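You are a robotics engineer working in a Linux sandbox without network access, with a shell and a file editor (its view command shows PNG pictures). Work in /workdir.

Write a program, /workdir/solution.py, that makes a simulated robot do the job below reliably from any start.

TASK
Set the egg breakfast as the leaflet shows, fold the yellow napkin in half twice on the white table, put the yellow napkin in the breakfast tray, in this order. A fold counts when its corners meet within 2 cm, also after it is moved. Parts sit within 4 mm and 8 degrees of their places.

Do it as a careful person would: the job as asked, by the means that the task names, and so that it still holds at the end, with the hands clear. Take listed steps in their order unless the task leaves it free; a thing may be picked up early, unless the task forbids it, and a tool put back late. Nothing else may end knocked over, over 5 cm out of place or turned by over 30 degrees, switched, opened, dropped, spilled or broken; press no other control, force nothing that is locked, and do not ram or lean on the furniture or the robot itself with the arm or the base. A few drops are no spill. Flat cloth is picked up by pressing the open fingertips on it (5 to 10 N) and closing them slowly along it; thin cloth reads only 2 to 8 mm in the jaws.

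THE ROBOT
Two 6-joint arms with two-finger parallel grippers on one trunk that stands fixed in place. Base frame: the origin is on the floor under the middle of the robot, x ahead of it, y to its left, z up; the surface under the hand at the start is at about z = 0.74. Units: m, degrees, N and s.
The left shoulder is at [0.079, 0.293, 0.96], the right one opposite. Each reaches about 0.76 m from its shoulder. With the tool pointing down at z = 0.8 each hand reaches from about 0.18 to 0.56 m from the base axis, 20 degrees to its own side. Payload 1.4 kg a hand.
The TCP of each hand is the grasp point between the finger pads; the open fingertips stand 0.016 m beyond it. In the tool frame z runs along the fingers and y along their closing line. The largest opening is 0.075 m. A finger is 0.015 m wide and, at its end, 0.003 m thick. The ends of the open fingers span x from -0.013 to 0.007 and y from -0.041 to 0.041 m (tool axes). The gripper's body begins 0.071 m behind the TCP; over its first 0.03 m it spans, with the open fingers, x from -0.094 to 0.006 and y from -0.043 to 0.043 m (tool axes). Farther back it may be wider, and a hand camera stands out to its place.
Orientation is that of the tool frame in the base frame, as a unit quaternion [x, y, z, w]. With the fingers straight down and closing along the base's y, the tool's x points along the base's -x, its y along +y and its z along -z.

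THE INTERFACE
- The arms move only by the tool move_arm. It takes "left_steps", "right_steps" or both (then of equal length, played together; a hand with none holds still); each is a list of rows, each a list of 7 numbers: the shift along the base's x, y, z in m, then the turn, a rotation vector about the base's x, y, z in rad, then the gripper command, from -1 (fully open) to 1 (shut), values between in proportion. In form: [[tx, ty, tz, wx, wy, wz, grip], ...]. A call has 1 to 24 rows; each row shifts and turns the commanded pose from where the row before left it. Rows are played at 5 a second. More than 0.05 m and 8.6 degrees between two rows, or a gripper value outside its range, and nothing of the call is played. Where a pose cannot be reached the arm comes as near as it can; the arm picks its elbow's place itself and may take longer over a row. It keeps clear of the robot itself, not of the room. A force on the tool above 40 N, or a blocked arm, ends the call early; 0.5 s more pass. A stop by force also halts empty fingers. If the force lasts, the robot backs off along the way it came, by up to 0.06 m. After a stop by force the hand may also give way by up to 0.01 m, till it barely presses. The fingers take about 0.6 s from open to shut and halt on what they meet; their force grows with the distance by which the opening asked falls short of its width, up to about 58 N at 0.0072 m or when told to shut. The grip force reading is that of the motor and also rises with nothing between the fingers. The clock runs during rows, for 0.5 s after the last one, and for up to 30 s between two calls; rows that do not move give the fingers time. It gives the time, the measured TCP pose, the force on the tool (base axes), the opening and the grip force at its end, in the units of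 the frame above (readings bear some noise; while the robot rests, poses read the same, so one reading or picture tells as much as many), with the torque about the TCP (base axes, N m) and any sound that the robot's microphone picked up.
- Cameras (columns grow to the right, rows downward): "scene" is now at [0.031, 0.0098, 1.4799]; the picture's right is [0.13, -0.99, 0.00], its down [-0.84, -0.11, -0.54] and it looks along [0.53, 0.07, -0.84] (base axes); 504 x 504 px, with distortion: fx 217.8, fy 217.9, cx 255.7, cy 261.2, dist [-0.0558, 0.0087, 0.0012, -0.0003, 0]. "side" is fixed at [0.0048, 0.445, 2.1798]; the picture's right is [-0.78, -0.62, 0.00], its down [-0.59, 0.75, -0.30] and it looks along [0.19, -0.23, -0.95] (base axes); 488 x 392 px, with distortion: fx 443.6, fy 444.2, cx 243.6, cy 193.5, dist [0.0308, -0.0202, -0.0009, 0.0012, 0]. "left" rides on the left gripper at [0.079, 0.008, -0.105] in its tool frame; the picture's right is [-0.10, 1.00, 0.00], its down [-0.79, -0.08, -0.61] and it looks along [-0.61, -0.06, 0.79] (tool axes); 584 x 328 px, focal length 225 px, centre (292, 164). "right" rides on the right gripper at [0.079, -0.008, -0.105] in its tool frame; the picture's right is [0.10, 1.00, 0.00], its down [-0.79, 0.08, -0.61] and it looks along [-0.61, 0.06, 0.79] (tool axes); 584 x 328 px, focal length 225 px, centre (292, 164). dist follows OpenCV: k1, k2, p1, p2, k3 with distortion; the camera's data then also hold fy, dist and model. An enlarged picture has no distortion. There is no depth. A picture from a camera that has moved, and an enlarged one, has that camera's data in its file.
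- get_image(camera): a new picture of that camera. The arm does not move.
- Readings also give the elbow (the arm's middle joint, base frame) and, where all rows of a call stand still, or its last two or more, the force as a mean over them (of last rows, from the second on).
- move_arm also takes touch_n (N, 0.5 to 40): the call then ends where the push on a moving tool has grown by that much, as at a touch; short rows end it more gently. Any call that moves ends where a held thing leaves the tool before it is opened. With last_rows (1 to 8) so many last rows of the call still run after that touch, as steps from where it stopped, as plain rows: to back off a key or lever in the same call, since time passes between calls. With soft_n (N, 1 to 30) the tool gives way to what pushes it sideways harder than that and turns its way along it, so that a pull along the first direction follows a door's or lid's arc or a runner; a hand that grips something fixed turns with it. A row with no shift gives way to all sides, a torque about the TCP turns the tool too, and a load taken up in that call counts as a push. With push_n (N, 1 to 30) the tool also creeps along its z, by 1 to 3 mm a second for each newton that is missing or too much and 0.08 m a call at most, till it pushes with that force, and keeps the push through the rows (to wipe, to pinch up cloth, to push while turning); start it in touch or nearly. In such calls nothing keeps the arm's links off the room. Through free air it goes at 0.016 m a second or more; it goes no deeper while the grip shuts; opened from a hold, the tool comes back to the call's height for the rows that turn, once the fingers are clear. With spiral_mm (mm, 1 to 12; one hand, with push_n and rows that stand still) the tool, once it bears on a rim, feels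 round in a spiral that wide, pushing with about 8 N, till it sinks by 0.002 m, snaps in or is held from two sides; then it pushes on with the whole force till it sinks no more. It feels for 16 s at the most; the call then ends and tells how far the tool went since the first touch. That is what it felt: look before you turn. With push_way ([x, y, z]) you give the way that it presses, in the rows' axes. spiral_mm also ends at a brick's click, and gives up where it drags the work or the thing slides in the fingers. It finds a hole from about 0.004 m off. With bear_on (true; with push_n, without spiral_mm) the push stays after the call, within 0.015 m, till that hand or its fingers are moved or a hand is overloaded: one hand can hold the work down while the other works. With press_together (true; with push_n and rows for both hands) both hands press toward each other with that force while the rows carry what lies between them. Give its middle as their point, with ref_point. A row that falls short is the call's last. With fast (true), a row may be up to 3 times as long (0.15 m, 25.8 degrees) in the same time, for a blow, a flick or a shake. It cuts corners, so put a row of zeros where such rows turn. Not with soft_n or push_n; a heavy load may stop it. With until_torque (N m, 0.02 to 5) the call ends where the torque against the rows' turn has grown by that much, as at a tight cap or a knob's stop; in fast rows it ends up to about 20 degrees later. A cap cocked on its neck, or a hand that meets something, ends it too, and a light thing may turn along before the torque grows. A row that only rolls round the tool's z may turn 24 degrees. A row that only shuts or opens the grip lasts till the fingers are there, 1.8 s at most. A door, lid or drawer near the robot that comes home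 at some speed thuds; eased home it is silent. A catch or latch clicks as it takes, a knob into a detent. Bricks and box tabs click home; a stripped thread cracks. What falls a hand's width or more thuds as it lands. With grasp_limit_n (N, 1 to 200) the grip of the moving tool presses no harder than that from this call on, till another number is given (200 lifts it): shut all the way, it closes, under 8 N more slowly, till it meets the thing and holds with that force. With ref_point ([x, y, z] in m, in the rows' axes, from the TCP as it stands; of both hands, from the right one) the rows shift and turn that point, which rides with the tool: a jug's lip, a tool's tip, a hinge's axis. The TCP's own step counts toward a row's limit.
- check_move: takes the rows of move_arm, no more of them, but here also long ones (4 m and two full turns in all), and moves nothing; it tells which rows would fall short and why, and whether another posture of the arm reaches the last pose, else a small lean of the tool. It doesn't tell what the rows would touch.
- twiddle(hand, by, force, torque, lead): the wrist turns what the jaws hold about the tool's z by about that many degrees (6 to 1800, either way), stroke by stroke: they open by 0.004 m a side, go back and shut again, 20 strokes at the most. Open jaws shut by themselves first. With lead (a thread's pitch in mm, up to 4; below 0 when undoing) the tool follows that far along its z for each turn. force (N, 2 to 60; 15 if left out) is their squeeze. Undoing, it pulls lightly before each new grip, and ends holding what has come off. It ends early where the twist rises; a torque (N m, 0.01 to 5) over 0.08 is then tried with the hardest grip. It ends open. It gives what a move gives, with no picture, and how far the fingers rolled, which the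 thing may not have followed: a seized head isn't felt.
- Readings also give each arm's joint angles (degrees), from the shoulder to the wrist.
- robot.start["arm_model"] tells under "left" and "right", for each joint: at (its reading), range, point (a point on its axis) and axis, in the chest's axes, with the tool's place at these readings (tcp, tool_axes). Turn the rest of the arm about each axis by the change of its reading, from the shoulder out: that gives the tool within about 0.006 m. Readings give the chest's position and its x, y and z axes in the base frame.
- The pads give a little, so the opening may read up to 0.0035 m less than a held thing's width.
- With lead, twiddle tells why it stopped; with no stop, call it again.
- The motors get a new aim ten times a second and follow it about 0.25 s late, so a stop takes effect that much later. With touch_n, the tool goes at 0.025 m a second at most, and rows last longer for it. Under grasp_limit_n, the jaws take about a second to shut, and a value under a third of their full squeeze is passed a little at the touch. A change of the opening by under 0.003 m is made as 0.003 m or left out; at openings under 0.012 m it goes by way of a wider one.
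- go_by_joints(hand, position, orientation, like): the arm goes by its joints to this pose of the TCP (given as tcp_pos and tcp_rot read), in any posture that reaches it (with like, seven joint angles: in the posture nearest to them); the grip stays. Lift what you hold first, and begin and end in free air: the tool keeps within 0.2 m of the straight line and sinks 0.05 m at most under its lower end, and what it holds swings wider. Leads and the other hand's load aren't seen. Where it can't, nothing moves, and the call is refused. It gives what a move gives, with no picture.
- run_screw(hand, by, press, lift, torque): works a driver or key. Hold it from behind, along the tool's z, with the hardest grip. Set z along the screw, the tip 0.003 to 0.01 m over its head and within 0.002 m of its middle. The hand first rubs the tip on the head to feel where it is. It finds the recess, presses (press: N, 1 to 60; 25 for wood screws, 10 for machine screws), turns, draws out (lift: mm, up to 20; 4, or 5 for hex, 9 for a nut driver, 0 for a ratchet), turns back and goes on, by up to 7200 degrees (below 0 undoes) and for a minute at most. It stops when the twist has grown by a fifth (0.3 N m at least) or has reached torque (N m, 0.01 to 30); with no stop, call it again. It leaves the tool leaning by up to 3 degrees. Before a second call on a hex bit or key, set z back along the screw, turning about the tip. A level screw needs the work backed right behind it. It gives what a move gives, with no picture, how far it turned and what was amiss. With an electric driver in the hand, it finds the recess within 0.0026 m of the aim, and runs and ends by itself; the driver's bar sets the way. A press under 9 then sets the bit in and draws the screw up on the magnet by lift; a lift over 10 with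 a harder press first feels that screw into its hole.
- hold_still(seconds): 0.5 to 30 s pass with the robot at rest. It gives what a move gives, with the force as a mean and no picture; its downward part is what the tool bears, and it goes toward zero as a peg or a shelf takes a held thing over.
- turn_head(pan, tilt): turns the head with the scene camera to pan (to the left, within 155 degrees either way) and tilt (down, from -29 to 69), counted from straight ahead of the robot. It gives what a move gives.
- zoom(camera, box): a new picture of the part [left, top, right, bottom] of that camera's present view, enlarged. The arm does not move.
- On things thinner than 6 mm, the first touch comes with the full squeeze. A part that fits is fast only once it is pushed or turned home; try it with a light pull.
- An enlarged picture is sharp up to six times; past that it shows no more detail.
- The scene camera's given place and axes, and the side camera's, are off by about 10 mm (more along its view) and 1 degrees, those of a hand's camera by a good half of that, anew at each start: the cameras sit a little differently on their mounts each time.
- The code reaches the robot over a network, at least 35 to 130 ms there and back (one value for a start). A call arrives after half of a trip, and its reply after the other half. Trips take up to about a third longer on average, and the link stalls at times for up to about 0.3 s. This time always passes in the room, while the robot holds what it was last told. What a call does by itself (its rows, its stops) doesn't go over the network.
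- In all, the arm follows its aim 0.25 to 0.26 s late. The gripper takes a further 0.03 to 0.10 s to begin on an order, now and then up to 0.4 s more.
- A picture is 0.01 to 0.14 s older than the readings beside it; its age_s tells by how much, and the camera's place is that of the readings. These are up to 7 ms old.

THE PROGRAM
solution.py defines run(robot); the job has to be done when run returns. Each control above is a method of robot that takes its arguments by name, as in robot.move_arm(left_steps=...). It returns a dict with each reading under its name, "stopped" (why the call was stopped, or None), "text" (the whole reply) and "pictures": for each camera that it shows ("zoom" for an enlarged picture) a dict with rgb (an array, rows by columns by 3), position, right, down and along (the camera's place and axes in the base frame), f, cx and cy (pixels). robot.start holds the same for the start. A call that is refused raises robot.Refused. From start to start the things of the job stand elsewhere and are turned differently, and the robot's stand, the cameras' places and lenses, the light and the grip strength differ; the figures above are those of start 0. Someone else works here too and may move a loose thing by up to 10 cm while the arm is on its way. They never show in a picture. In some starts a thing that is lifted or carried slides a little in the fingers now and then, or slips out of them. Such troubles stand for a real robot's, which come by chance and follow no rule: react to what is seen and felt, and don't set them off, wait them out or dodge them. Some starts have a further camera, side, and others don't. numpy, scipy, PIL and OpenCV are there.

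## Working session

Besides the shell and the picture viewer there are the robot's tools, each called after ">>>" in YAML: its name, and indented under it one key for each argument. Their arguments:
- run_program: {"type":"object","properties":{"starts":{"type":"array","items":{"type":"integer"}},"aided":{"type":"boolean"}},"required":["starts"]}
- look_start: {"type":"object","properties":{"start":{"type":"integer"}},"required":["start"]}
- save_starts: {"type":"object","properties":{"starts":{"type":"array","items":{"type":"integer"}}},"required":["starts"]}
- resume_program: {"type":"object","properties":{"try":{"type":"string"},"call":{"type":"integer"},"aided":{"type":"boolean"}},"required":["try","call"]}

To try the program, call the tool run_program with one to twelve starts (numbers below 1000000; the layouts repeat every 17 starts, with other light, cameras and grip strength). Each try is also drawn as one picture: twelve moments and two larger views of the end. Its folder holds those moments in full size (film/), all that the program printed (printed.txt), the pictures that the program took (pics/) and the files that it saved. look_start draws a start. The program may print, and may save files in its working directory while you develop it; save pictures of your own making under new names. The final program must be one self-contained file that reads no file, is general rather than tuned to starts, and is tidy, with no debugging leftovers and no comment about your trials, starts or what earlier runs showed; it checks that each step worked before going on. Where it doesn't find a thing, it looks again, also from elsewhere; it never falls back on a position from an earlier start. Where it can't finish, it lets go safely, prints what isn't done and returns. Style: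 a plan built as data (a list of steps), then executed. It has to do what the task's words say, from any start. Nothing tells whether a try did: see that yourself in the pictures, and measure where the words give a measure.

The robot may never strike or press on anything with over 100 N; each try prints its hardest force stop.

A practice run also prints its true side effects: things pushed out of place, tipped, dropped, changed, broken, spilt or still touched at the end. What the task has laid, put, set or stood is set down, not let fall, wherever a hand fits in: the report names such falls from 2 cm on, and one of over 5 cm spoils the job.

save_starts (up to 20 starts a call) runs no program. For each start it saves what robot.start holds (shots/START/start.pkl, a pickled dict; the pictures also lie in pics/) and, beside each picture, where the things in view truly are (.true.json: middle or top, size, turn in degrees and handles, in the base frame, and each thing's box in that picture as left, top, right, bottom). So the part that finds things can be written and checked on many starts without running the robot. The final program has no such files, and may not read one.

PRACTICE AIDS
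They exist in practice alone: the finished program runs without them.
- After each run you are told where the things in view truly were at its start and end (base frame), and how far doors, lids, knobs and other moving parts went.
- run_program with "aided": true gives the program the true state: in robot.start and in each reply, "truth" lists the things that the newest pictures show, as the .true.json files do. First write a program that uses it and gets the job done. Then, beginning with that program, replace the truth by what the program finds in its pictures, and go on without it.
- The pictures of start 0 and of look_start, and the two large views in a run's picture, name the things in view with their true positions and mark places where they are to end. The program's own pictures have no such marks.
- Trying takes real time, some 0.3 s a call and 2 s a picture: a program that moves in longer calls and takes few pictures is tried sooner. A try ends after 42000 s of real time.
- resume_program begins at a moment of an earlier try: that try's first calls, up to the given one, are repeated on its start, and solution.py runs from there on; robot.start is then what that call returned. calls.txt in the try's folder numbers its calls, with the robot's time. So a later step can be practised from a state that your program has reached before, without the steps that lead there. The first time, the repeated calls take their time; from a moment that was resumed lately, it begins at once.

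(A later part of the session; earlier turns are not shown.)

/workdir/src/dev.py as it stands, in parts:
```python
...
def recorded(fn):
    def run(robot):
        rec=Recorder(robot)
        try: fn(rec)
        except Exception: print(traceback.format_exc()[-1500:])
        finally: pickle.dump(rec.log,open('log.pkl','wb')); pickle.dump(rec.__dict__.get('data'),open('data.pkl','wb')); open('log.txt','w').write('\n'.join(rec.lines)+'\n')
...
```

```bash
cd /workdir && sed -i 's/except Exception: print(traceback.format_exc()\[-1500:\])/except Trouble as e: rec.say("ENDED",e); print("ended:",e)\n        except Exception: rec.say(traceback.format_exc()); print(traceback.format_exc()[-300:])/' src/dev.py && for s in 128 129 124; do echo == $s; sed -E 's/^\[([0-9]+) t=[0-9]+ r=[0-9]+\]/\1/' runs/028_start$s/log.txt | cut -c1-150 | grep -v "survey" ; done; grep -c TROUBLE runs/028_*/log.txt | tr '\n' ' '; tail -qn1 runs/028_*/log.txt | cut -c1-24 | tr '\n' ' '
```

```text
== 128
0 variant release 1 tail 0.045
10 calib 3
18 calib 3
25 felt [0. 1. 0.] [ 0.1 -8.1 -0.2]
26 edges 2 -2 
33 felt [0. 0. 1.] [0.  0.  4.3]
35 stroke [421, 344] [0, 41] did [2, 40] 
36     present 0 [[678, 45, 0], [723, 401, 0], [366, 445, -5], [321, 89, 0]]  L[426, 382, 59]g0.0
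38 TROUBLE jutting the napkin's hem is not to be seen
38 TROUBLE present the napkin's hem is not to be seen
42 TROUBLE jutting the napkin's hem is not to be seen
42 TROUBLE present the napkin's hem is not to be seen
46 TROUBLE jutting the napkin's hem is not to be seen
46 TROUBLE present the napkin's hem is not to be seen
46 TROUBLE take the napkin cannot be gripped
== 129
0 variant release 0 tail 0.028
10 calib 3
18 calib 3
26 !! move_arm stopped in row 7 (left hand): the force on the tool passed its limit at 40 N (the readings are from after the stop); the commanded pose
26 felt [0. 1. 0.] [ -0.2 -21.2   0.2]
27 edges 3 -14 
33 felt [0. 0. 1.] [-0.4  0.1  4.4]
35 stroke [406, 231] [0, 46] did [0, 47] 
36     present 0 [[671, -42, 0], [706, 314, 0], [348, 349, -7], [312, -7, 0]]  L[405, 280, 61]g0.0
38 TROUBLE jutting the napkin's hem is not to be seen
38 TROUBLE present the napkin's hem is not to be seen
42 TROUBLE jutting the napkin's hem is not to be seen
42 TROUBLE present the napkin's hem is not to be seen
46 TROUBLE jutting the napkin's hem is not to be seen
46 TROUBLE present the napkin's hem is not to be seen
46 TROUBLE take the napkin cannot be gripped
== 124
0 variant release 1 tail 0.028
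10 calib 3
18 calib 3
24 felt [0. 1. 0.] [ 0.1 -4.7 -0.1]
25 edges 3 0 
32 felt [0. 0. 1.] [-0.  -0.  -0.9]
34 stroke [483, 186] [72, 41] did [72, 40] 
35     bring 0 [[688, 59, 0], [687, 415, 0], [328, 403, 0], [328, 69, 0]]  L[556, 225, 56]g0.0
42 felt [0. 0. 1.] [ 0.  -0.   0.4]
44 stroke [577, 253] [4, 0] did [7, 0] 
45     bring 1 [[694, 59, 0], [697, 416, 0], [337, 412, 0], [334, 67, 0]]  L[587, 255, 61]g0.0
53 felt [0. 0. 1.] [-0.3  0.   5. ]
55 stroke [402, 358] [0, 33] did [1, 34] 
56     present 0 [[680, 79, 0], [701, 427, 0], [343, 450, -14], [320, 94, 0]]  L[404, 395, 61]g0.0
58 TROUBLE jutting the napkin's hem is not to be seen
58 TROUBLE present the napkin's hem is not to be seen
62 TROUBLE jutting the napkin's hem is not to be seen
62 TROUBLE present the napkin's hem is not to be seen
66 TROUBLE jutting the napkin's hem is not to be seen
66 TROUBLE present the napkin's hem is not to be seen
66 TROUBLE take the napkin cannot be gripped
runs/028_start119/log.txt:7 runs/028_start120/log.txt:7 runs/028_start121/log.txt:7 runs/028_start122/log.txt:7 runs/028_start123/log.txt:7 runs/028_start124/log.txt:7 runs/028_start125/log.txt:7 runs/028_start128/log.txt:7 runs/028_start129/log.txt:7 runs/028_start132/log.txt:7 runs/028_start133/log.txt:11 runs/028_start135/log.txt:7 [102 t=196 r=983] TROUBL [177 t=304 r=2300] TROUB [81 t=158 r=737] TROUBLE [183 t=314 r=2194] TROUB [104 t=199 r=984] TROUBL [66 t=137 r=586] TROUBLE [200 t=320 r=2290] TROUB [46 t=94 r=345] TROUBLE  [46 t=94 r=343] TROUBLE  [69 t=140 r=654] TROUBLE [188 t=305 r=1900] TROUB [57 t=118 r=477] TROUBLE 
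```

```bash
cd /workdir && ls src && wc -l src/*.py && cat src/p9a*.py src/p9b*.py
```

```text
dev.py
e1.py
e10.py
e11.py
e12.py
e13.py
e14.py
e15.py
e16.py
e17.py
e18.py
e19.py
e2.py
e20.py
e21.py
e22.py
e23.py
e24.py
e3.py
e4.py
e5.py
e6.py
e7.py
e8.py
e9.py
exp_base.py
kin.py
off.py
p1_math.py
p2_vision.py
p3_shapes.py
p4_robot.py
p5_belief.py
p6_find.py
p7_cell.py
p8_parts.py
p9a_napkin_sight.py
p9b_hands.py
p9c_folder.py
vis0.py
x_cloth.py
x_cone.py
x_f2.py
x_f3.py
x_face.py
x_flap.py
x_fold.py
x_parts.py
x_spy.py
x_two.py
    35 src/dev.py
    25 src/e1.py
    21 src/e10.py
    51 src/e11.py
    38 src/e12.py
    17 src/e13.py
    18 src/e14.py
    19 src/e15.py
    14 src/e16.py
    22 src/e17.py
    53 src/e18.py
    66 src/e19.py
    22 src/e2.py
    68 src/e20.py
    26 src/e21.py
    22 src/e22.py
    15 src/e23.py
     5 src/e24.py
    31 src/e3.py
    23 src/e4.py
    23 src/e5.py
    22 src/e6.py
    22 src/e7.py
    52 src/e8.py
    34 src/e9.py
    52 src/exp_base.py
    32 src/kin.py
    78 src/off.py
   142 src/p1_math.py
   263 src/p2_vision.py
   302 src/p3_shapes.py
   274 src/p4_robot.py
   117 src/p5_belief.py
    71 src/p6_find.py
   127 src/p7_cell.py
   513 src/p8_parts.py
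    74 src/p9a_napkin_sight.py
   161 src/p9b_hands.py
   477 src/p9c_folder.py
    78 src/vis0.py
   119 src/x_cloth.py
    88 src/x_cone.py
   106 src/x_f2.py
    56 src/x_f3.py
   105 src/x_face.py
    30 src/x_flap.py
   130 src/x_fold.py
    74 src/x_parts.py
    79 src/x_spy.py
   107 src/x_two.py
  4399 total

# ---------------------------------------------------------------- seeing the napkin and the table's edges

def is_yellow(tint):
    return tint[..., 1] - tint[..., 2] - 2 * np.maximum(redness(tint), 0) > 0.38


class Outline:
    """The napkin's silhouette in a picture, laid on the level plane at some height over the table.

    Its points are `open` where nothing borders on them that might hide more of the napkin.
    """

    def __init__(self, picture, white, height):
        mask = (is_yellow(picture.channels - white) & (picture.blocked == 0)).astype(np.uint8)
        mask = cv2.morphologyEx(mask, cv2.MORPH_OPEN, np.ones((2, 2)))
        mask = cv2.morphologyEx(mask, cv2.MORPH_CLOSE, np.ones((9, 9)))
        contours = cv2.findContours(mask, cv2.RETR_EXTERNAL, cv2.CHAIN_APPROX_NONE)[0]
        least = 150 + 0.05 * max(map(cv2.contourArea, contours), default=0)
        contours = [contour[:, 0] for contour in contours if cv2.contourArea(contour) > least]
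        if not contours:
            raise Trouble('the napkin is not to be seen')
        self.picture, self.pixels = picture, np.vstack(contours) - 0.5
        self.points = picture.onto(self.pixels, TABLE + height)
        self.open = picture.shows(self.pixels[:, None] + 4 * np.array([[1, 0], [0, 1], [-1, 0], [0, -1]]), 0).all(1)

    def around(self, point, reach):
        return np.linalg.norm(self.points[:, :2] - point[:2], axis=1) < reach

    def outermost(self, among, way):
        """The point, among some, that lies farthest in a direction."""
        index = np.where(among, self.points @ way, -np.inf).argmax()
        if not (among & self.open)[index]:
            raise Trouble("the napkin's hem is not to be seen")
        return self.points[index]

    def corner(self, near, ways, reach):
        """The corner that bounds all layers in two directions, within reach of where it is expected."""
        tip = self.outermost(self.around(near, reach), sum(ways))
        offsets = self.points[self.around(tip, 14 * MM)] - tip
        if (offsets @ sum(ways)).max() > 0:
            raise Trouble("the napkin's corner is not where it should be")
        return tip + sum((offsets @ way).max() * way for way in ways)

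    def square(self, yaw=0.0):
        """The corners of a rectangular outline, anticlockwise from the one on the far right when facing about yaw."""
        (x, y), _, angle = cv2.minAreaRect(self.points[:, :2].astype(np.float32))
        yaw += wrap(4 * (angle * DEG - yaw)) / 4
        ways = [level(yaw + k * np.pi / 2) for k in range(-1, 4)]
        return np.array([self.corner(np.array([x, y]), pair, 1.0) for pair in zip(ways, ways[1:])])

    def in_tool(self, T, depth):
        """The outline in the frame of a tool at T, laid on the plane that lies so far along the fingers."""
        eye = apply(inv(T), self.picture.eye)
        rays = np.c_[(self.pixels - self.picture.centre) / self.picture.f, np.ones(len(self.pixels))]
        rays = rays @ (inv(T) @ self.picture.pose)[:3, :3].T
        return eye + rays * (depth - eye[2]) / rays[:, 2:]


def sides(corners):
    """The ways along a rectangle's near hem to the left and along its left hem away from the robot, at full length."""
    return (corners[1] + corners[2] - corners[0] - corners[3]) / 2, (corners[0] + corners[1] - corners[2] - corners[3]) / 2


def table_edge(picture, white, start, way, along):
    """How far along `way` the white table ends, looking from the line that runs `along` from a point on it."""
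    steps = np.arange(-0.02, 0.25, 0.5 * MM)
    points = lattice(start + np.linspace(0, 1, 80)[:, None] * along, steps[:, None] * way)
    pixels = picture.project(points).reshape(80, -1, 2)
    tint = cv2.GaussianBlur(sample(picture.channels, pixels) - white, (0, 0), 2)
    drop = (tint[:, :-8, 0] - tint[:, 8:, 0]) * picture.shows(pixels[:, 8:]) * (tint[:, :-8, 1] < 0.3) * (tint[:, 8:, 1] < 0.4)
    drop = np.clip(drop, -0.4, 0.4).mean(0)
    begin = np.argmax(drop >= min(0.12, drop.max()))
    return float(start @ way + steps[4 + begin + drop[begin:begin + 16].argmax()])


# ---------------------------------------------------------------- moves for handling cloth

END = np.array([1, 0, 16]) * MM
END_CORNERS = np.array([[6, 0, 16], [-5, 0, 16], [-13, 0, 8]]) * MM


def flat(v):
    return np.asarray(v) * [1, 1, 0]


def on_table(point, height=0.0):
    return flat(point) + (TABLE + height) * Z


def fingertips(T):
    return apply(T, END)


def slanted(yaw, pitch, roll=-90):
    """A tool rotation that points to a heading and that far below level, by default with one finger over the other (degrees)."""
    return pointing(yaw * DEG, (90 - pitch) * DEG) @ rot(roll * DEG * Z)


def opened(T, opening):
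    """The pose in which the lower finger stays where it is at T when the shut hand opens."""
    return shifted(T, np.sign(T[2, 1]) * T[:3, 1] * opening / 2)


def leading(T, gap, normal):
    """The fingertips' corner that first meets a face with this normal; at an upright face, that of the lower finger."""
    corners = lattice(END_CORNERS, np.outer([gap / 2, gap / 2 + 3 * MM, -gap / 2, -gap / 2 - 3 * MM], Y))
    if normal[2] == 0:
        corners = corners[apply(T, corners)[:, 2] < fingertips(T)[2]]
    return corners[(apply(T, corners) @ normal).argmin()]


def against(T, gap, normal, offset):
    """The pose, shifted along the normal, in which the fingertips just meet the plane with that normal and offset."""
    return shifted(T, (offset - apply(T, leading(T, gap, normal)) @ normal) * normal)


def through(keys, speed):
    """For each arm a path that eases its fingertips through its key poses, in step with the other's."""
    tips = {arm: [T @ pose(END) for T in poses] for arm, poses in keys.items()}
    lengths = np.max([[max(norm((B - A)[:3, 3]), 0.14 * norm(rotvec(B @ inv(A)))) for A, B in zip(poses, poses[1:])]
                      for poses in tips.values()], axis=0)
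    marks = np.r_[0, np.cumsum(lengths + 1e-6)]
    places = np.interp(eased(marks[-1], speed) * marks[-1], marks, np.arange(len(marks))) * (1 - 1e-9)
    return {arm: [blend(poses[int(u)], poses[int(u) + 1], u % 1) @ pose(-END) for u in places] for arm, poses in tips.items()}


class Hands:
    """Moves of the fingertips, in which the wrists give way as far as reach and room demand."""
    TURNS = np.array([v for v in lattice(*(np.outer([0, 1, -1], axis) for axis in (X, Y, Z))) if 0 < np.abs(v).sum() < 3])

    def __init__(self, cell):
        self.cell, self.body = cell, cell.body

    def crowding(self, arm, T, opening=4 * MM, others=(), room=8 * MM):
        """The cost of a pose for coming near the joints' limits, the robot's body, the things or the other arm."""
        lacks = [(7 * DEG - arm.margin(T)) / (1.5 * DEG), (12 * MM - arm.guard(T)) / (3 * MM),
                 (room - self.cell.clearance(arm, T, opening, touching=True)) / (2 * MM),
                 (35 * MM - self.cell.apart({**dict(others), arm: T}, opening)) / (8 * MM)]
        return (np.maximum(lacks, 0) ** 2).sum()

    def posture(self, arm, point, wish, leeway=(15, 15, 15), also=(), start=None, **needs):
        """The pose with the fingertips at a point that keeps nearest to a wished rotation.

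        The leeway is in degrees about the tool's axes.  The pose has to be possible `also` when shifted by some offsets.
        """
        def cost(x):
            T = held_at(point, wish @ rot(x), END)
            return ((x / np.radians(leeway)) ** 2).sum() + sum(self.crowding(arm, shifted(T, by), **needs) for by in (0, *also))

        starts = [np.zeros(3)] + ([] if start is None else [rotvec(wish.T @ start[:3, :3])])
        best, x = min(((cost(x), x) for x in starts), key=first)
        turns, step = unit(self.TURNS), 12 * DEG
        while step > DEG and best > 0:
            for k, turn in enumerate(turns):
                value = cost(x + step * turn)
                if value < best - 1e-3:
                    best, x, turns = value, x + step * turn, np.roll(turns, -k, 0)
                    break
            else:
                step /= 2
        return held_at(point, wish @ rot(x), END)

    def glide(self, keys, speed, rest=0, opening=4 * MM):
        """Takes fingertips through keys, each of which gives some arms a point, a wished rotation and its leeway."""
        poses = {arm: [arm.target] for arm in keys[0]}
        for key in keys:
            for arm, wanted in key.items():
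                latest = {other: path[-1] for other, path in poses.items()}
                poses[arm].append(self.posture(arm, *wanted, start=latest[arm], others=latest, opening=opening))
        if self.body.move(through(poses, speed), rest=rest, free=False)['stopped']:
            raise Trouble('a hand has met something')

    def draw(self, ways, speed=0.05):
        """Takes each of some hands through offsets from where it is, without turning it."""
        keys = [{arm: (fingertips(arm.target) + by, arm.target[:3, :3]) for arm, by in zip(ways, offsets)}
                for offsets in zip(*ways.values())]
        self.glide(keys, speed, opening=max(arm.opening for arm in ways))

    def open(self, arms, opening):
        """Opens hands by raising the upper finger."""
        self.body.move({arm: [opened(arm.target, share * opening) for share in (0.5, 1, 1)] for arm in arms},
                       {arm: [opening] for arm in arms}, free=False)

    def touch(self, arm, T, normal, offset, force=5):
        """Presses the fingertips on a face of the table, near the pose T, and learns from where they stop."""
        T, push, share = against(T, arm.opening, normal, offset), -force * normal, 0
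        for depth in np.array([1, 9, 17]) * MM:
            path = arm.line(shifted(T, -depth * normal), 0.035)
            shares = [share] * len(path) + ([1, 1] if share else [0.33, 0.66, 1, 1, 1])
            self.body.move({arm: path}, rest=len(shares) - len(path), free=False, pushes=np.outer(shares, push))
            unhindered, share = arm.true(arm.goal + arm.give(arm.goal, push), arm.errors), 1
            if (fingertips(arm.pose) - fingertips(unhindered)) @ normal > 4.5 * MM:
                return self.cell.belief.feel(arm, leading(arm.pose, arm.opening, normal), normal, offset)
        raise Trouble('the table is not to be felt')

    def stroke(self, arm, keys, opening, force):
        """Presses the fingertips on cloth and slides them through key poses.  Returns how far they have gone."""
        height, low = fingertips(keys[0])[2], shifted(keys[0], 0.025 * Z)
        self.cell.travel({arm: shifted(low, 0.04 * Z)}, {arm: opening})
        self.body.move({arm: arm.line(low, 0.07)}, rest=1)
        self.body.settle({arm: low}, 1.5 * MM, 2)
        self.touch(arm, keys[0], Z, height)
        start = fingertips(arm.pose)
        path = [against(shifted(T, start - fingertips(keys[0])), opening, Z, height) for T in through({arm: keys}, 0.06)[arm]]
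        steps = flat(np.diff([start, *map(fingertips, path)], axis=0))
        pushes = force * (0.25 * steps / np.maximum(np.linalg.norm(steps, axis=1, keepdims=True), MM) - Z)
        self.body.move({arm: path}, rest=2, free=False, pushes=pushes)
        end = fingertips(arm.pose)
        top = self.posture(arm, end + 0.055 * Z, keys[-1][:3, :3])
        self.body.move({arm: [held_at(end + 0.055 * share * Z, blend(keys[-1], top, share ** 2)[:3, :3], END)
                              for share in (0.02, 0.08, 0.2, 0.45, 0.8, 1)]}, free=False)
        return flat(end - start)

    def drag(self, arm, points, wish, leeway, force):
        """Draws cloth along with the shut fingers, through points on its top.  Returns how far they have gone."""
        needs = dict(also=[0.06 * Z + 0.012 * unit(flat(points[-1] - arm.base))], room=12 * MM)
        start = self.posture(arm, points[0], wish, leeway, **needs)
        end = self.posture(arm, points[-1], start[:3, :3], **needs)
        start = self.posture(arm, points[0], end[:3, :3], **needs)
        points = [*points[:-1], points[-1] + 2 * MM * unit(points[-1] - points[-2])]
        keys = [held_at(point, blend(start, end, k / (len(points) - 1))[:3, :3], END) for k, point in enumerate(points)]
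        return self.stroke(arm, keys, 0.0, force)

    def twirl(self, arm, point, angle, opening=0.06):
        """Turns cloth about a point on its top, with the open fingers pressed on it."""
        needs, options = dict(opening=opening, room=12 * MM), []
        for swing in (0, 15, -15, 30):
            middle = heading(point - arm.base) + swing * DEG
            keys = [self.posture(arm, point, pointing(middle + share * angle), (1, 25, 1), [0.05 * Z], **needs)
                    for share in np.linspace(-0.5, 0.5, 4)]
            options.append((sum(self.crowding(arm, T, **needs) + 6 * (1 + T[2, 2]) for T in keys), keys))
            if options[-1][0] < 2:
                break
        self.stroke(arm, min(options, key=first)[1], opening, 6)
```

```bash
cd /workdir && cat src/p9c*.py
```

```text
# ---------------------------------------------------------------- folding the napkin

def swerve(levers, paths):
    """How far the flat napkin turns as a fingertip draws it along each of some paths.

    Points are complex numbers, and the levers run from the napkin's middle to the fingertip.
    """
    turns, gyration = 0, 0.135
    for step in np.diff(paths, axis=0):
        turns = turns + (np.conj(levers * np.exp(1j * turns)) * step).imag / (gyration ** 2 + np.abs(levers) ** 2)
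    return turns


def complex_of(point):
    return point[0] + 1j * point[1]


class Bite:
    """How a corner is drawn over the table's left edge and gripped there (mm).

    These are the cloth's thickness, how far the corner juts out, and how far from the near hem the fingers take it.
    The drawing finger, which points that far below level (degrees), presses `ahead` of the near hem and `inward` along it.
    """

    def __init__(self, thickness, overhang, tail, ahead, inward, pitch=32, gain=1.0):
        self.thickness, self.overhang, self.tail = thickness * MM, overhang * MM, tail * MM
        self.ahead, self.inward, self.pitch, self.gain = ahead * MM, inward * MM, pitch, gain

    def spot(self, corner, along):
        return on_table(corner + self.ahead * np.cross(along, Z) - self.inward * along, self.thickness)


SHEET, STRIP, PACKET = Bite(2, 26, 21, 60, 52, gain=1.07), Bite(4, 28, 36, 55, 50), Bite(8, 36, 12, 48, 48, pitch=40)


class Folder:
    """Folds the napkin and lays it in the tray.

    Cloth is taken by its faces: the left hand grips what has been drawn over the table's left edge, and the right hand
    grips the hem that the left hand has raised.  Corners are counted anticlockwise from the far right one.
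    """
    SAIL = unit([0.16, 0.12, 0.26])
    APEX, TIGHT, APEX2, RELEASE = 0.177, 1.0, 0.176, 0

    def __init__(self, cell):
        self.cell, self.body, self.belief, self.hands = cell, cell.body, cell.belief, Hands(cell)
        self.left, self.right = self.body.arms
        self.width, self.length, self.yaw = None, None, 90 * DEG

    # ---- seeing

    def outline(self, arm=None, height=MM, around=None):
        """The napkin as a hand or, with no arm, the head sees it; the head looks to the left of the tray by default."""
        if arm:
            return Outline(self.belief.look(arm, around), self.cell.whites[arm.side], height)
        y = self.belief.tray[1, 3]
        picture = self.belief.look(None, box(0.18, 0.75, y + 0.08, y + 0.62) if around is None else around)
        for arm in self.body.arms:
            for centre, radius in zip(*arm.spheres(arm.pose, arm.gap)):
                picture.block(np.tile(centre, (3, 1)), radius * picture.scale(centre))
        return Outline(picture, self.cell.whites['scene'], height)

    def survey(self, height=MM, yaw=0.0):
        """The napkin's outline and corners, seen with the arms out of the way, and with the head turned if need be."""
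        self.cell.park(*self.body.arms)
        for pan in (None, 25, 0):
            if pan is not None:
                self.body.turn_head(pan, 57)
            with suppress(Trouble):
                outline = self.outline(None, height, None if pan is None else box(0.18, 0.8, -0.3, 0.65))
                return outline, outline.square(yaw)
        raise Trouble('the napkin is not to be seen')

    def measure(self):
        """The corners of the flat napkin, of which the tray may hide the first."""
        corners = self.survey()[1]
        corners[0] = corners[1] + corners[3] - corners[2]
        self.width, self.length = map(norm, sides(corners))
        if abs(norm(corners[2] - corners[0]) - norm(corners[3] - corners[1])) > 0.06 or min(self.width, self.length) < 0.3:
            raise Trouble('the napkin does not lie flat')
        return corners

    def folded(self, width, length, height, yaw=0.0):
        """The corners of the napkin, which should have been folded to about this size."""
        corners = self.survey(height, yaw)[1]
        if np.abs(np.linalg.norm(sides(corners), axis=1) - [width, length]).max() > 0.045:
            raise Trouble('the fold has not come out square')
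        return corners

    def corner(self, arm, near, ways, reach):
        """A corner on the table as a hand or the head sees it, or where it is expected if it is hidden."""
        with suppress(Trouble):
            return on_table(self.outline(arm, 2 * MM).corner(near, ways, reach))
        return near

    def jutting(self, near, along, bite):
        """The corner by the table's edge as if it didn't droop, seen from the left hand straight above the edge."""
        arm, edge = self.left, self.cell.left
        self.cell.travel({arm: self.hands.posture(arm, on_table(near) + np.array([66, -14, 57]) * MM, slanted(-47, 40), (15, 25, 10))},
                         {arm: OPEN})
        outline = self.outline(arm, bite.thickness / 2)
        (x, y), close = outline.points[:, :2].T, outline.around(near, 0.07)
        hem = outline.outermost(close & (np.abs(y - min(edge, near[1]) + 13 * MM) < 9 * MM), np.cross(Z, along))
        tip = outline.outermost(close & (np.abs(x - hem[0] - 0.02) < 0.02), Y)
        return on_table(hem + along * (tip[1] + 0.08 * max(tip[1] - edge, 0) - hem[1]) / along[1])

    def holds(self, arm):
        return 0.3 * MM < arm.gap < 14 * MM

    def insist(self, *arms):
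        if not all(map(self.holds, arms)):
            raise Trouble('the napkin has slipped out')

    # ---- moving it over the table

    def free(self):
        """Draws the napkin out from under the tray if that stands on it, while the right hand lifts the tray's rim."""
        for _ in range(3):
            corners = self.measure()
            hem = corners[0] + np.linspace(0, 1, 30)[:, None] * (corners[3] - corners[0])
            gap = (np.abs(apply(inv(self.belief.tray), hem)[:, :2]) - TRAY.HALF).max(1).min()
            if gap > 3 * MM:
                return
            rim, spot = self.lift_rim(), on_table(corners.mean(0) + 0.11 * Y, SHEET.thickness)
            try:
                self.haul([spot, spot + (18 * MM - gap) * Y])
            finally:
                self.lower_rim(rim)
            self.cell.find_tray()
        raise Trouble('the tray stands on the napkin')

    def lift_rim(self):
        """Tips the tray a little by its left wall.  Returns the tool's pose for setting it down."""
        arm, tray, opening = self.right, self.belief.tray, 35 * MM
        out = tray[:3, 0] * np.sign(tray[1, 0])
        ahead = np.cross(out, Z)
        rim = tray[:3, 3] + (TRAY.HALF[0] - TRAY.WALL / 2) * out - 0.01 * ahead + 11 * MM * Z
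        T = self.hands.posture(arm, rim, pointing(heading(ahead), 20 * DEG), (5, 40, 2), [0.06 * Z], opening=opening, room=2 * MM)
        self.cell.travel({arm: shifted(T, 0.06 * Z)}, {arm: opening})
        self.body.move({arm: arm.line(shifted(T, 0.025 * Z), 0.07)}, rest=1)
        self.body.settle({arm: arm.target}, MM, 2)
        self.body.move({arm: arm.line(T, 0.05)}, rest=1)
        self.body.grip(arm, 0, 4)
        self.body.grip(arm, 0, 2)
        if abs(arm.gap - TRAY.WALL) < 6 * MM:
            tipped = nudge(np.r_[0, 0, 0, 3.6 * DEG * ahead], tray[:3, 3] - TRAY.HALF[0] * out) @ T
            self.body.move({arm: arm.line(tipped, 0.04)}, rest=2, free=False, pushes=[2 * Z])
        return T

    def lower_rim(self, T):
        arm = self.right
        self.body.move({arm: arm.line(T, 0.04)}, rest=1, free=False)
        self.body.grip(arm, 35 * MM, 3)
        self.body.move({arm: arm.line(shifted(T, 0.06 * Z), 0.07)}, free=False)
        self.cell.park(*self.body.arms)

    def haul(self, points):
        wish = pointing(heading(points[len(points) // 2] - self.left.base))
        self.hands.drag(self.left, points, wish, (25, 15, 60), 7)

    @property
    def nearest(self):
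        """How near to the robot the left hand can grip at the table's edge."""
        return 0.345 if self.cell.left < 0.388 else 0.325

    def bring(self):
        """Draws the flat napkin to where both hands can take its near hem.  Returns its corners."""
        for attempt in range(4):
            corners = self.measure()
            spot = complex_of(SHEET.spot(corners[2], unit(sides(corners)[0])))
            path = spot + np.linspace(0, 1j, 12) * (self.cell.left + SHEET.overhang - corners[2, 1]) / SHEET.gain
            later = path[-1] + (complex_of(corners.T) - spot) * np.exp(1j * swerve(spot - complex_of(corners.mean(0)), path))
            misses = [(self.nearest - later[2].real) / (6 * MM), (0.316 - later[3].real) / (6 * MM), (later[2].real - 0.38) / 0.02,
                      abs(np.angle(later[1] - later[2]) + 3 * DEG) / (7 * DEG)]
            if max(misses) < 1 + 0.8 * attempt:
                return corners
            self.haul(self.course(corners))
        raise Trouble('the napkin cannot be brought within reach')

    def course(self, corners):
        """The fingertip's way that brings the flat napkin beside the table's edge, and turns it square as it trails."""
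        corner, left, far = map(complex_of, (corners[2], *sides(corners)))
        u, v, bulge = (grid.ravel() for grid in np.meshgrid(*[np.linspace(0.1, 0.9, 12)] * 2, np.linspace(-0.16, 0.16, 5)))
        spots, levers = corner - u * left + v * far, (0.5 - u) * left + (v - 0.5) * far
        goal = np.clip(corner.real, self.nearest, 0.36) + 1j * (self.cell.left - 0.02)
        shares, turns = np.linspace(0, 1, 25)[:, None], 4 * DEG - np.angle(far)
        for _ in range(2):
            ways = goal + (spots - corner) * np.exp(1j * turns) - spots
            paths = spots + shares * ways * (1 + 4j * bulge * (1 - shares))
            turns = swerve(levers, paths)
        lacks = [np.abs(turns + np.angle(far) - 4 * DEG) / (4 * DEG), np.abs(bulge) / 0.12,
                 (paths.imag.max(0) - self.cell.left + 0.023) / 0.002, (max(self.cell.near + 0.03, 0.265) - paths.real.min(0)) / 0.005,
                 (0.07 - (np.conj(levers) * ways).real / np.abs(ways)) / 0.05,
                 (np.abs(paths - complex_of(self.left.base)).max(0) - 0.5) / 0.04]
        best = paths[::4, (np.maximum(lacks, 0) ** 2).sum(0).argmin()]
        return [np.array([point.real, point.imag, TABLE + SHEET.thickness]) for point in best]

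    # ---- taking it at the table's edge

    def by_edge(self, x):
        """Gives the open left hand's pose at the table's edge, for a height of the lower fingertip and a share of the way out."""
        point, out = np.array([x, self.cell.left + 9 * MM, TABLE + 6 * MM]), np.array([-0.03, 0.05, 0])
        R = self.hands.posture(self.left, point, slanted(-47, 27), (15, 25, 10), [out - 0.015 * Z, out + 0.06 * Z], opening=OPEN)[:3, :3]
        return lambda height, share=0.0: opened(held_at(on_table(point + share * out, height), R, END), OPEN)

    def reach_under(self, at, height):
        """Brings the open left hand down beside the table, and near to its edge."""
        arm = self.left
        self.cell.travel({arm: at(0.03, 1)}, {arm: OPEN})
        self.body.move(through({arm: [arm.target, at(height, 1), at(height, 0.4)]}, 0.08), rest=1)
        self.body.settle({arm: arm.target}, 2 * MM, 1)

    def find_edges(self):
        """Sees where the table ends beside the napkin, and has the left hand feel exactly where that is."""
        outline, corners = self.survey()
        start, white = on_table(corners[2] + 0.02 * X - 0.02 * Y), self.cell.whites['scene']
        self.cell.left = table_edge(outline.picture, white, start, Y, 0.35 * X)
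        self.cell.near = -table_edge(outline.picture, white, start, -X, -0.35 * Y)
        self.cell.backdrop.pose[0, 3] = max(self.cell.backdrop.pose[0, 3], corners[:, 0].max() + 0.02)
        arm, at = self.left, self.by_edge(self.nearest + 0.035)
        self.reach_under(at, -0.02)
        self.hands.touch(arm, at(-0.02), Y, self.cell.left, 3)
        self.body.move(through({arm: [arm.pose, at(-0.02, 1), at(0.03, 1)]}, 0.08), free=False)

    def present(self, corner, along, bite):
        """Draws the cloth until a corner juts over the table's edge, and returns where that corner is.

        The near hem runs `along` to the corner.
        """
        for attempt in range(5):
            lack = self.cell.left + bite.overhang - corner[1]
            if abs(lack) > (4 + attempt) * MM:
                spot = bite.spot(corner, along)
                points = [spot, spot + lack / bite.gain * Y]
                corner = corner + bite.gain * self.hands.drag(self.left, points, slanted(-48, bite.pitch), (15, 25, 10), 4.5)
            elif attempt:
                return corner
            corner = self.jutting(corner, along, bite)
        raise Trouble("the napkin cannot be drawn over the table's edge")

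    def grip(self, corner, bite):
        """Raises the lower finger under the jutting cloth, and shuts the upper one on it.  Tells whether that holds it."""
        arm, at, low = self.left, self.by_edge(corner[0] + bite.tail), -bite.overhang - 8 * MM
        self.reach_under(at, low)
        for gap in np.array([5, 10, 15]) * MM:
            under = against(at(low), OPEN, Y, self.cell.left + gap)
            up = shifted(under, (6 * MM - low) * Z)
            self.body.move({arm: arm.line(under, 0.05) + [under] + arm.line(up, 0.05, under)}, rest=1, free=False)
            if up[2, 3] - arm.pose[2, 3] < 14 * MM:
                openings, shut = np.linspace(OPEN, 0, 7), opened(shifted(up, 2 * MM * Z), -OPEN)
                self.body.move({arm: [opened(shut, opening) for opening in openings[1:]]}, {arm: openings}, rest=3, free=False)
                if self.holds(arm):
                    return True
                break
        self.body.grip(arm, 0.05, 2)
        self.hands.draw({arm: [0.03 * Y, 0.045 * Y + 0.08 * Z]})
        return False

    def take(self, find, bite):
        """Takes the cloth with the left hand by the third of the corners that `find` gives.  Returns where they all lay then."""
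        for _ in range(3):
            corners = on_table(find())
            with suppress(Trouble):
                corner = self.present(corners[2], unit(corners[2] - corners[3]), bite)
                if self.grip(corner, bite):
                    return corners + corner - corners[2]
        raise Trouble('the napkin cannot be gripped')

    # ---- the first fold

    def fold_once(self):
        """Hangs the napkin from its near corners, lays its free half out towards the robot, and brings the held half back on it."""
        corner, other = self.take(self.bring, SHEET)[2:]
        other = self.corner(None, other, (-X, -Y), 0.08)
        along, hold = unit(corner - other), flat(fingertips(self.left.pose) - corner)
        insets, tail = {self.left: -hold @ along}, hold @ np.cross(along, Z)
        self.raise_hem(other, insets[self.left])
        insets[self.right] = self.straddle(other)
        Drape(self, insets, tail).fold()

    def raise_hem(self, corner, inset):
        """Lifts the left hand until the near hem rises steeply from its other corner."""
        arm, start = self.left, fingertips(self.left.pose)
        way = corner + (self.width - inset) * self.SAIL - start
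        self.hands.glide([{arm: (start + [across, across, up] * way, slanted(-48, 27 + 28 * up), (15, 20, 25))}
                          for across, up in ((0.06, 0.25), (0.4, 0.7), (1, 1))], 0.09, rest=2)
        self.insist(arm)

    def straddle(self, corner):
        """Grips the rising hem with the right hand, and returns about how far from its corner."""
        arm, opening, wish = self.right, 0.07, slanted(heading(self.SAIL) / DEG + 3, 36, 0)
        for up in np.array([42, 58, 74]) * MM:
            self.cell.park(arm)
            corner = self.corner(None, corner, (level(-140 * DEG),), 0.06)
            point = corner + np.array([8.2, 29.5, 33]) * MM + (up - 45 * MM) * self.SAIL + 22 * MM * wish[:, 2]
            T = self.hands.posture(arm, point, wish, (10, 10, 8), [-0.05 * wish[:, 2]], opening=opening)
            before = shifted(T, -0.05 * T[:3, 2])
            self.cell.travel({arm: before}, {arm: opening})
            self.body.settle({arm: before}, 1.5 * MM, 2)
            self.body.move({arm: arm.line(T, 0.05)}, rest=1, free=False)
            self.body.play({arm: [arm.aim] * 6}, {arm: [0.05, 0.03, 0.015, 0]}, grasp_limit_n=200)
            if self.holds(arm):
                return up - 5 * MM
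            self.body.grip(arm, opening, 2)
            self.body.move({arm: arm.line(before, 0.06)}, free=False)
        raise Trouble("the napkin's second corner cannot be gripped")

    # ---- the second fold

    def fold_again(self):
        """Turns the strip's left end over, and lays it on the right end."""
        corner, other = self.take(lambda: self.folded(self.width, self.length / 2, 2 * MM), STRIP)[2:]
        arm, other = self.left, self.corner(None, other, (-X, -Y), 0.06)
        along, start = unit(corner - other), on_table(fingertips(arm.pose))
        ahead = np.cross(along, Z)
        hold = (start - corner) @ ahead * ahead - (start - corner) @ along * along
        span = norm(other + hold - start)

        def key(back, height, turned):
            point = other + hold + back * along + height * Z
            return {arm: (point, rot((36 + 109 * turned) * DEG * ahead) @ slanted(-45, 0), (15, 20, 25))}

        self.hands.glide([key(0.97 * span, 0.04, 0.1), key(0.78 * span, 0.115, 0.3), key(0.48 * span, self.APEX2, 0.55),
                          key(0.087, 0.16, 0.68), key(0.048, 0.125, 0.8), key(0.017, 0.075, 0.95)], 0.085, rest=1)
        self.insist(arm)
        other = self.corner(arm, other, (-ahead, -along), 0.03)
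        self.hands.glide([key(0.003, 0.042, 1)], 0.06, rest=1)
        self.hands.glide([key(0, 0.026, 1), key(0, 0.016, 1)], 0.04, rest=1)
        out = unit(-along - 0.35 * ahead)
        self.body.play({arm: [arm.aim] * 3}, {arm: [14 * MM]})
        self.hands.draw({arm: [0.01 * out + 0.005 * Z, 0.036 * out + 0.007 * Z, 0.045 * out + 0.06 * Z]})

    # ---- into the tray

    def turn_packet(self):
        """Turns the packet until its loose corners point over the table's edge.  Returns its corners, those third."""
        goal = -20 * DEG
        for attempt in range(4):
            corners = self.folded(self.width / 2, self.length / 2, 3 * MM, self.yaw)
            lack = goal - heading(corners[0] - corners[2]) - 45 * DEG
            if abs(lack) < (15 + 5 * attempt) * DEG:
                return corners
            self.hands.twirl(self.left, on_table(corners.mean(0), PACKET.thickness), lack)
            self.yaw = goal
        raise Trouble('the folded napkin cannot be turned')

    def put_in_tray(self):
        """Lifts the packet by its four loose corners, and lays it on the tray's bed from the opposite corner on."""
        corners, arm, tray = self.take(self.turn_packet, PACKET), self.left, self.belief.tray
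        start, way, diagonal = fingertips(arm.target), unit(corners[0] - corners[2]), np.hypot(self.width, self.length) / 2
        hang, skew = diagonal - (start - corners[2]) @ way, wrap(heading(arm.target[:3, 2]) - heading(way)) / DEG
        across = level(wrap(4 * heading(tray[:3, 0])) / 4 - 45 * DEG)
        far = apply(tray, TRAY.BED) + (diagonal / 2 - 0.004) * across

        def key(point, way, pitch=45):
            return {arm: (point, rot(heading(way) * Z) @ rot(pitch * DEG * Y) @ slanted(skew, 0), (40, 12, 15))}

        def over(back, height):
            return key(far - back * across + height * Z, across)

        self.hands.glide([key(start + out * way + up * Z, way, pitch) for out, up, pitch in
                          ((0.005, 0.04, 32), (0.04, 0.125, 42), (0.1, hang + 0.005, 45), (0.12, hang + 0.05, 45))], 0.09, rest=2)
        self.insist(arm)
        back = next((back for back in np.arange(0.004, 0.07, 0.005) if arm.margin(held_at(
            far - back * across + (hang + 0.03) * Z, slanted(heading(far - arm.base) / DEG, 12), END)) > 6 * DEG), 0.07)
        halfway = on_table((start + 0.12 * way + far - back * across) / 2, hang + 0.055)
        self.hands.glide([key(halfway, way + across), over(back, hang + 0.03)], 0.12, rest=3)
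        self.hands.glide([over(back, hang - 0.005), over(max(back + 0.025, 0.042), hang - 0.035), over(0.107, hang - 0.095),
                          over(hang - 0.049, 0.07), over(hang - 0.012, 0.034), over(hang, 0.018)], 0.06, rest=1)
        self.insist(arm)
        self.body.move({arm: [opened(arm.target, opening * MM) for opening in (4, 8, 8)]}, {arm: [18 * MM]}, free=False)
        self.hands.draw({arm: [-0.012 * across + 0.006 * Z, -0.03 * across + 0.016 * Z, -0.04 * across + 0.07 * Z]})

    def check_tray(self):
        """Looks whether the folded napkin lies within the tray's bed."""
        self.cell.park(*self.body.arms)
        tray = self.belief.tray
        outline = self.outline(None, 0.015, apply(tray, box(-0.17, 0.17, -0.22, 0.15, 0, 0.02)))
        if np.abs(apply(inv(tray), outline.points) - TRAY.BED)[:, :2].max() > TRAY.HALF[0] + 0.015:
            raise Trouble('the napkin does not lie within the tray')

    def let_go(self):
        """Lowers what the hands still hold to the table, lets go of it and clears the hands away."""
        arms = [arm for arm in self.body.arms if arm.opening == 0 and self.holds(arm)]
        with suppress(Trouble):
            if arms:
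                self.hands.draw({arm: [min(0, TABLE + 0.03 - fingertips(arm.target)[2]) * Z] for arm in arms})
                self.hands.open(arms, 0.03)
                self.hands.draw({arm: [0.06 * Z - 0.04 * arm.target[:3, 2]] for arm in arms})
        self.cell.park(*self.body.arms)


class Drape:
    """The first fold, from when both hands hold the near hem, each some way in from its corner.

    Places count from the middle of the lane's near end: `ahead` along it, and `left` across it.
    """

    def __init__(self, folder, insets, tail):
        self.folder, self.hands, self.insets = folder, folder.hands, insets
        self.arms = left, right = folder.body.arms
        self.tails = {left: tail, right: 0.02}
        edge, tray = folder.cell.left, apply(folder.belief.tray, TRAY.HALF[0] * np.array([X, -X]))[:, 1].max()
        self.yaw, self.back = (4 * DEG, 0.045) if edge > 0.448 else (0.0, 0.065)
        self.ahead, self.left = level(self.yaw), level(self.yaw + np.pi / 2)
        middle = np.array([0.365, np.clip(tray + folder.width / 2 + 0.02, edge - 0.208, edge - 0.19), TABLE])
        self.corners = {arm: middle + arm.sign * folder.width / 2 * self.left for arm in self.arms}
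        self.hem = unit(fingertips(left.target) - fingertips(right.target))
        self.skew = np.arcsin(self.hem @ right.target[:3, 2]) / DEG + 4

    def key(self, ahead, height, pitches):
        """Both hands that far ahead of the lower corners and above them, and pitched down by so many degrees."""
        left, right = self.arms
        wishes = {left: (rot(pitches[0] * DEG * Y) @ slanted(-48, 27), (15, 20, 25)),
                  right: (rot(pitches[1] * DEG * Y) @ slanted(self.skew, 0), (45, 6, 20))}
        return {arm: (self.corners[arm] + ahead * self.ahead + height * Z - arm.sign * (self.insets[arm] - MM) * self.left,
                      rot(self.yaw * Z) @ wish, leeway) for arm, (wish, leeway) in wishes.items()}

    def hang(self, height):
        """Lifts the napkin clear of the table, keeping the hem just slack."""
        left, right = self.arms
        top = self.key(-self.back, height, (36, 25))
        starts, ends = (np.array(points) for points in ([fingertips(arm.target) for arm in self.arms], [top[arm][0] for arm in self.arms]))
        keys = []
        for share, up in ((0.12, 0.16), (0.35, 0.42), (0.6, 0.68), (0.82, 0.88)):
            hem = rot(share * between(self.hem, self.left)) @ self.hem
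            middle = starts.mean(0) + [share * up, share, up] * (ends - starts).mean(0)
            half = ((1 - share) * norm(starts[0] - starts[1]) + share * norm(ends[0] - ends[1]) - 6 * MM) / 2
            ahead = unit(np.cross(hem, Z))
            frame = np.c_[ahead, hem, np.cross(ahead, hem)] @ rot((90 - 65 * share) * DEG * Y)
            keys.append({left: (middle + half * hem, blend(left.target, pose(rotation=top[left][1]), share)[:3, :3], top[left][2]),
                         right: (middle - half * hem, frame @ slanted(self.skew, 0), top[right][2])})
        self.hands.glide(keys + [top], 0.11, rest=3)
        self.folder.insist(*self.arms)

    def see_inset(self, arm):
        """Sees how far the hanging napkin sticks out beside the fingers, on their camera's side."""
        with suppress(Trouble):
            x, y, _ = self.folder.outline(arm).in_tool(arm.pose, 12 * MM).T
            seen = x[(np.abs(y - 2 * MM) < 0.01) & (x < 0.1)].max(initial=0) - 6 * MM
            self.insets[arm] = np.clip(seen, self.insets[arm] - 0.012, self.insets[arm] + 0.012)

    def see_corners(self, by_hand, reach):
        for arm in self.arms:
            self.corners[arm] = self.folder.corner(arm if by_hand else None, self.corners[arm], (-self.ahead, arm.sign * self.left), reach)

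    def fold(self):
        (left, right), key, glide = self.arms, self.key, self.hands.glide
        hang, apex, tail = self.folder.length - 0.02, self.folder.APEX, 0.02
        self.hang(hang + 0.02)
        self.see_inset(right)
        glide([key(0.01 - self.back, hang - 0.005, (36, 25)), key(0.085 - self.back, hang - 0.04, (40, 25)),
               key(0.125, hang - 0.075, (40, 20)), key(0.165, 0.22, (40, 18)),
               key(self.folder.length / 2 + 0.015, apex, (40, 15))], 0.08)
        self.see_corners(False, 0.06)
        glide([key(tail + 0.115, apex - 0.01, (36, 15)), key(tail + 0.052, 0.115, (25, 20)), key(tail + 0.023, 0.07, (14, 28))], 0.07, rest=1)
        self.folder.insist(*self.arms)
        self.see_corners(True, 0.03)
        self.corners[left] = self.corners[left] + (self.tails[left] - tail + 9 * MM) * self.ahead + 3 * MM * self.left
        self.corners[right] = self.corners[right] + 3.5 * MM * self.ahead
        glide([key(tail + 0.006, 0.04, (4, 36))], 0.05, rest=1)
        glide([key(tail, 0.021, (0, 40)), key(tail, 0.012, (0, 40))], 0.04, rest=1)
        self.release()

    def release(self):
        """Draws the fingers out from the corners."""
        left, right = self.arms
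        if self.folder.RELEASE:
            self.hands.open(self.arms, 18 * MM)
            outs = {left: 0.036 * unit(self.left - 0.3 * self.ahead), right: 0.05 * unit(-self.left - 0.6 * self.ahead)}
            return self.hands.draw({arm: [out + 0.008 * Z, 1.2 * out + 0.06 * Z] for arm, out in outs.items()})
        for arm, up in ((right, 0.014), (left, 0.008)):
            self.hands.open([arm], 18 * MM)
            out = -unit(flat(arm.target[:3, 2]))
            self.hands.draw({arm: [0.034 * out + up * Z, 0.042 * out + 0.06 * Z]})
```

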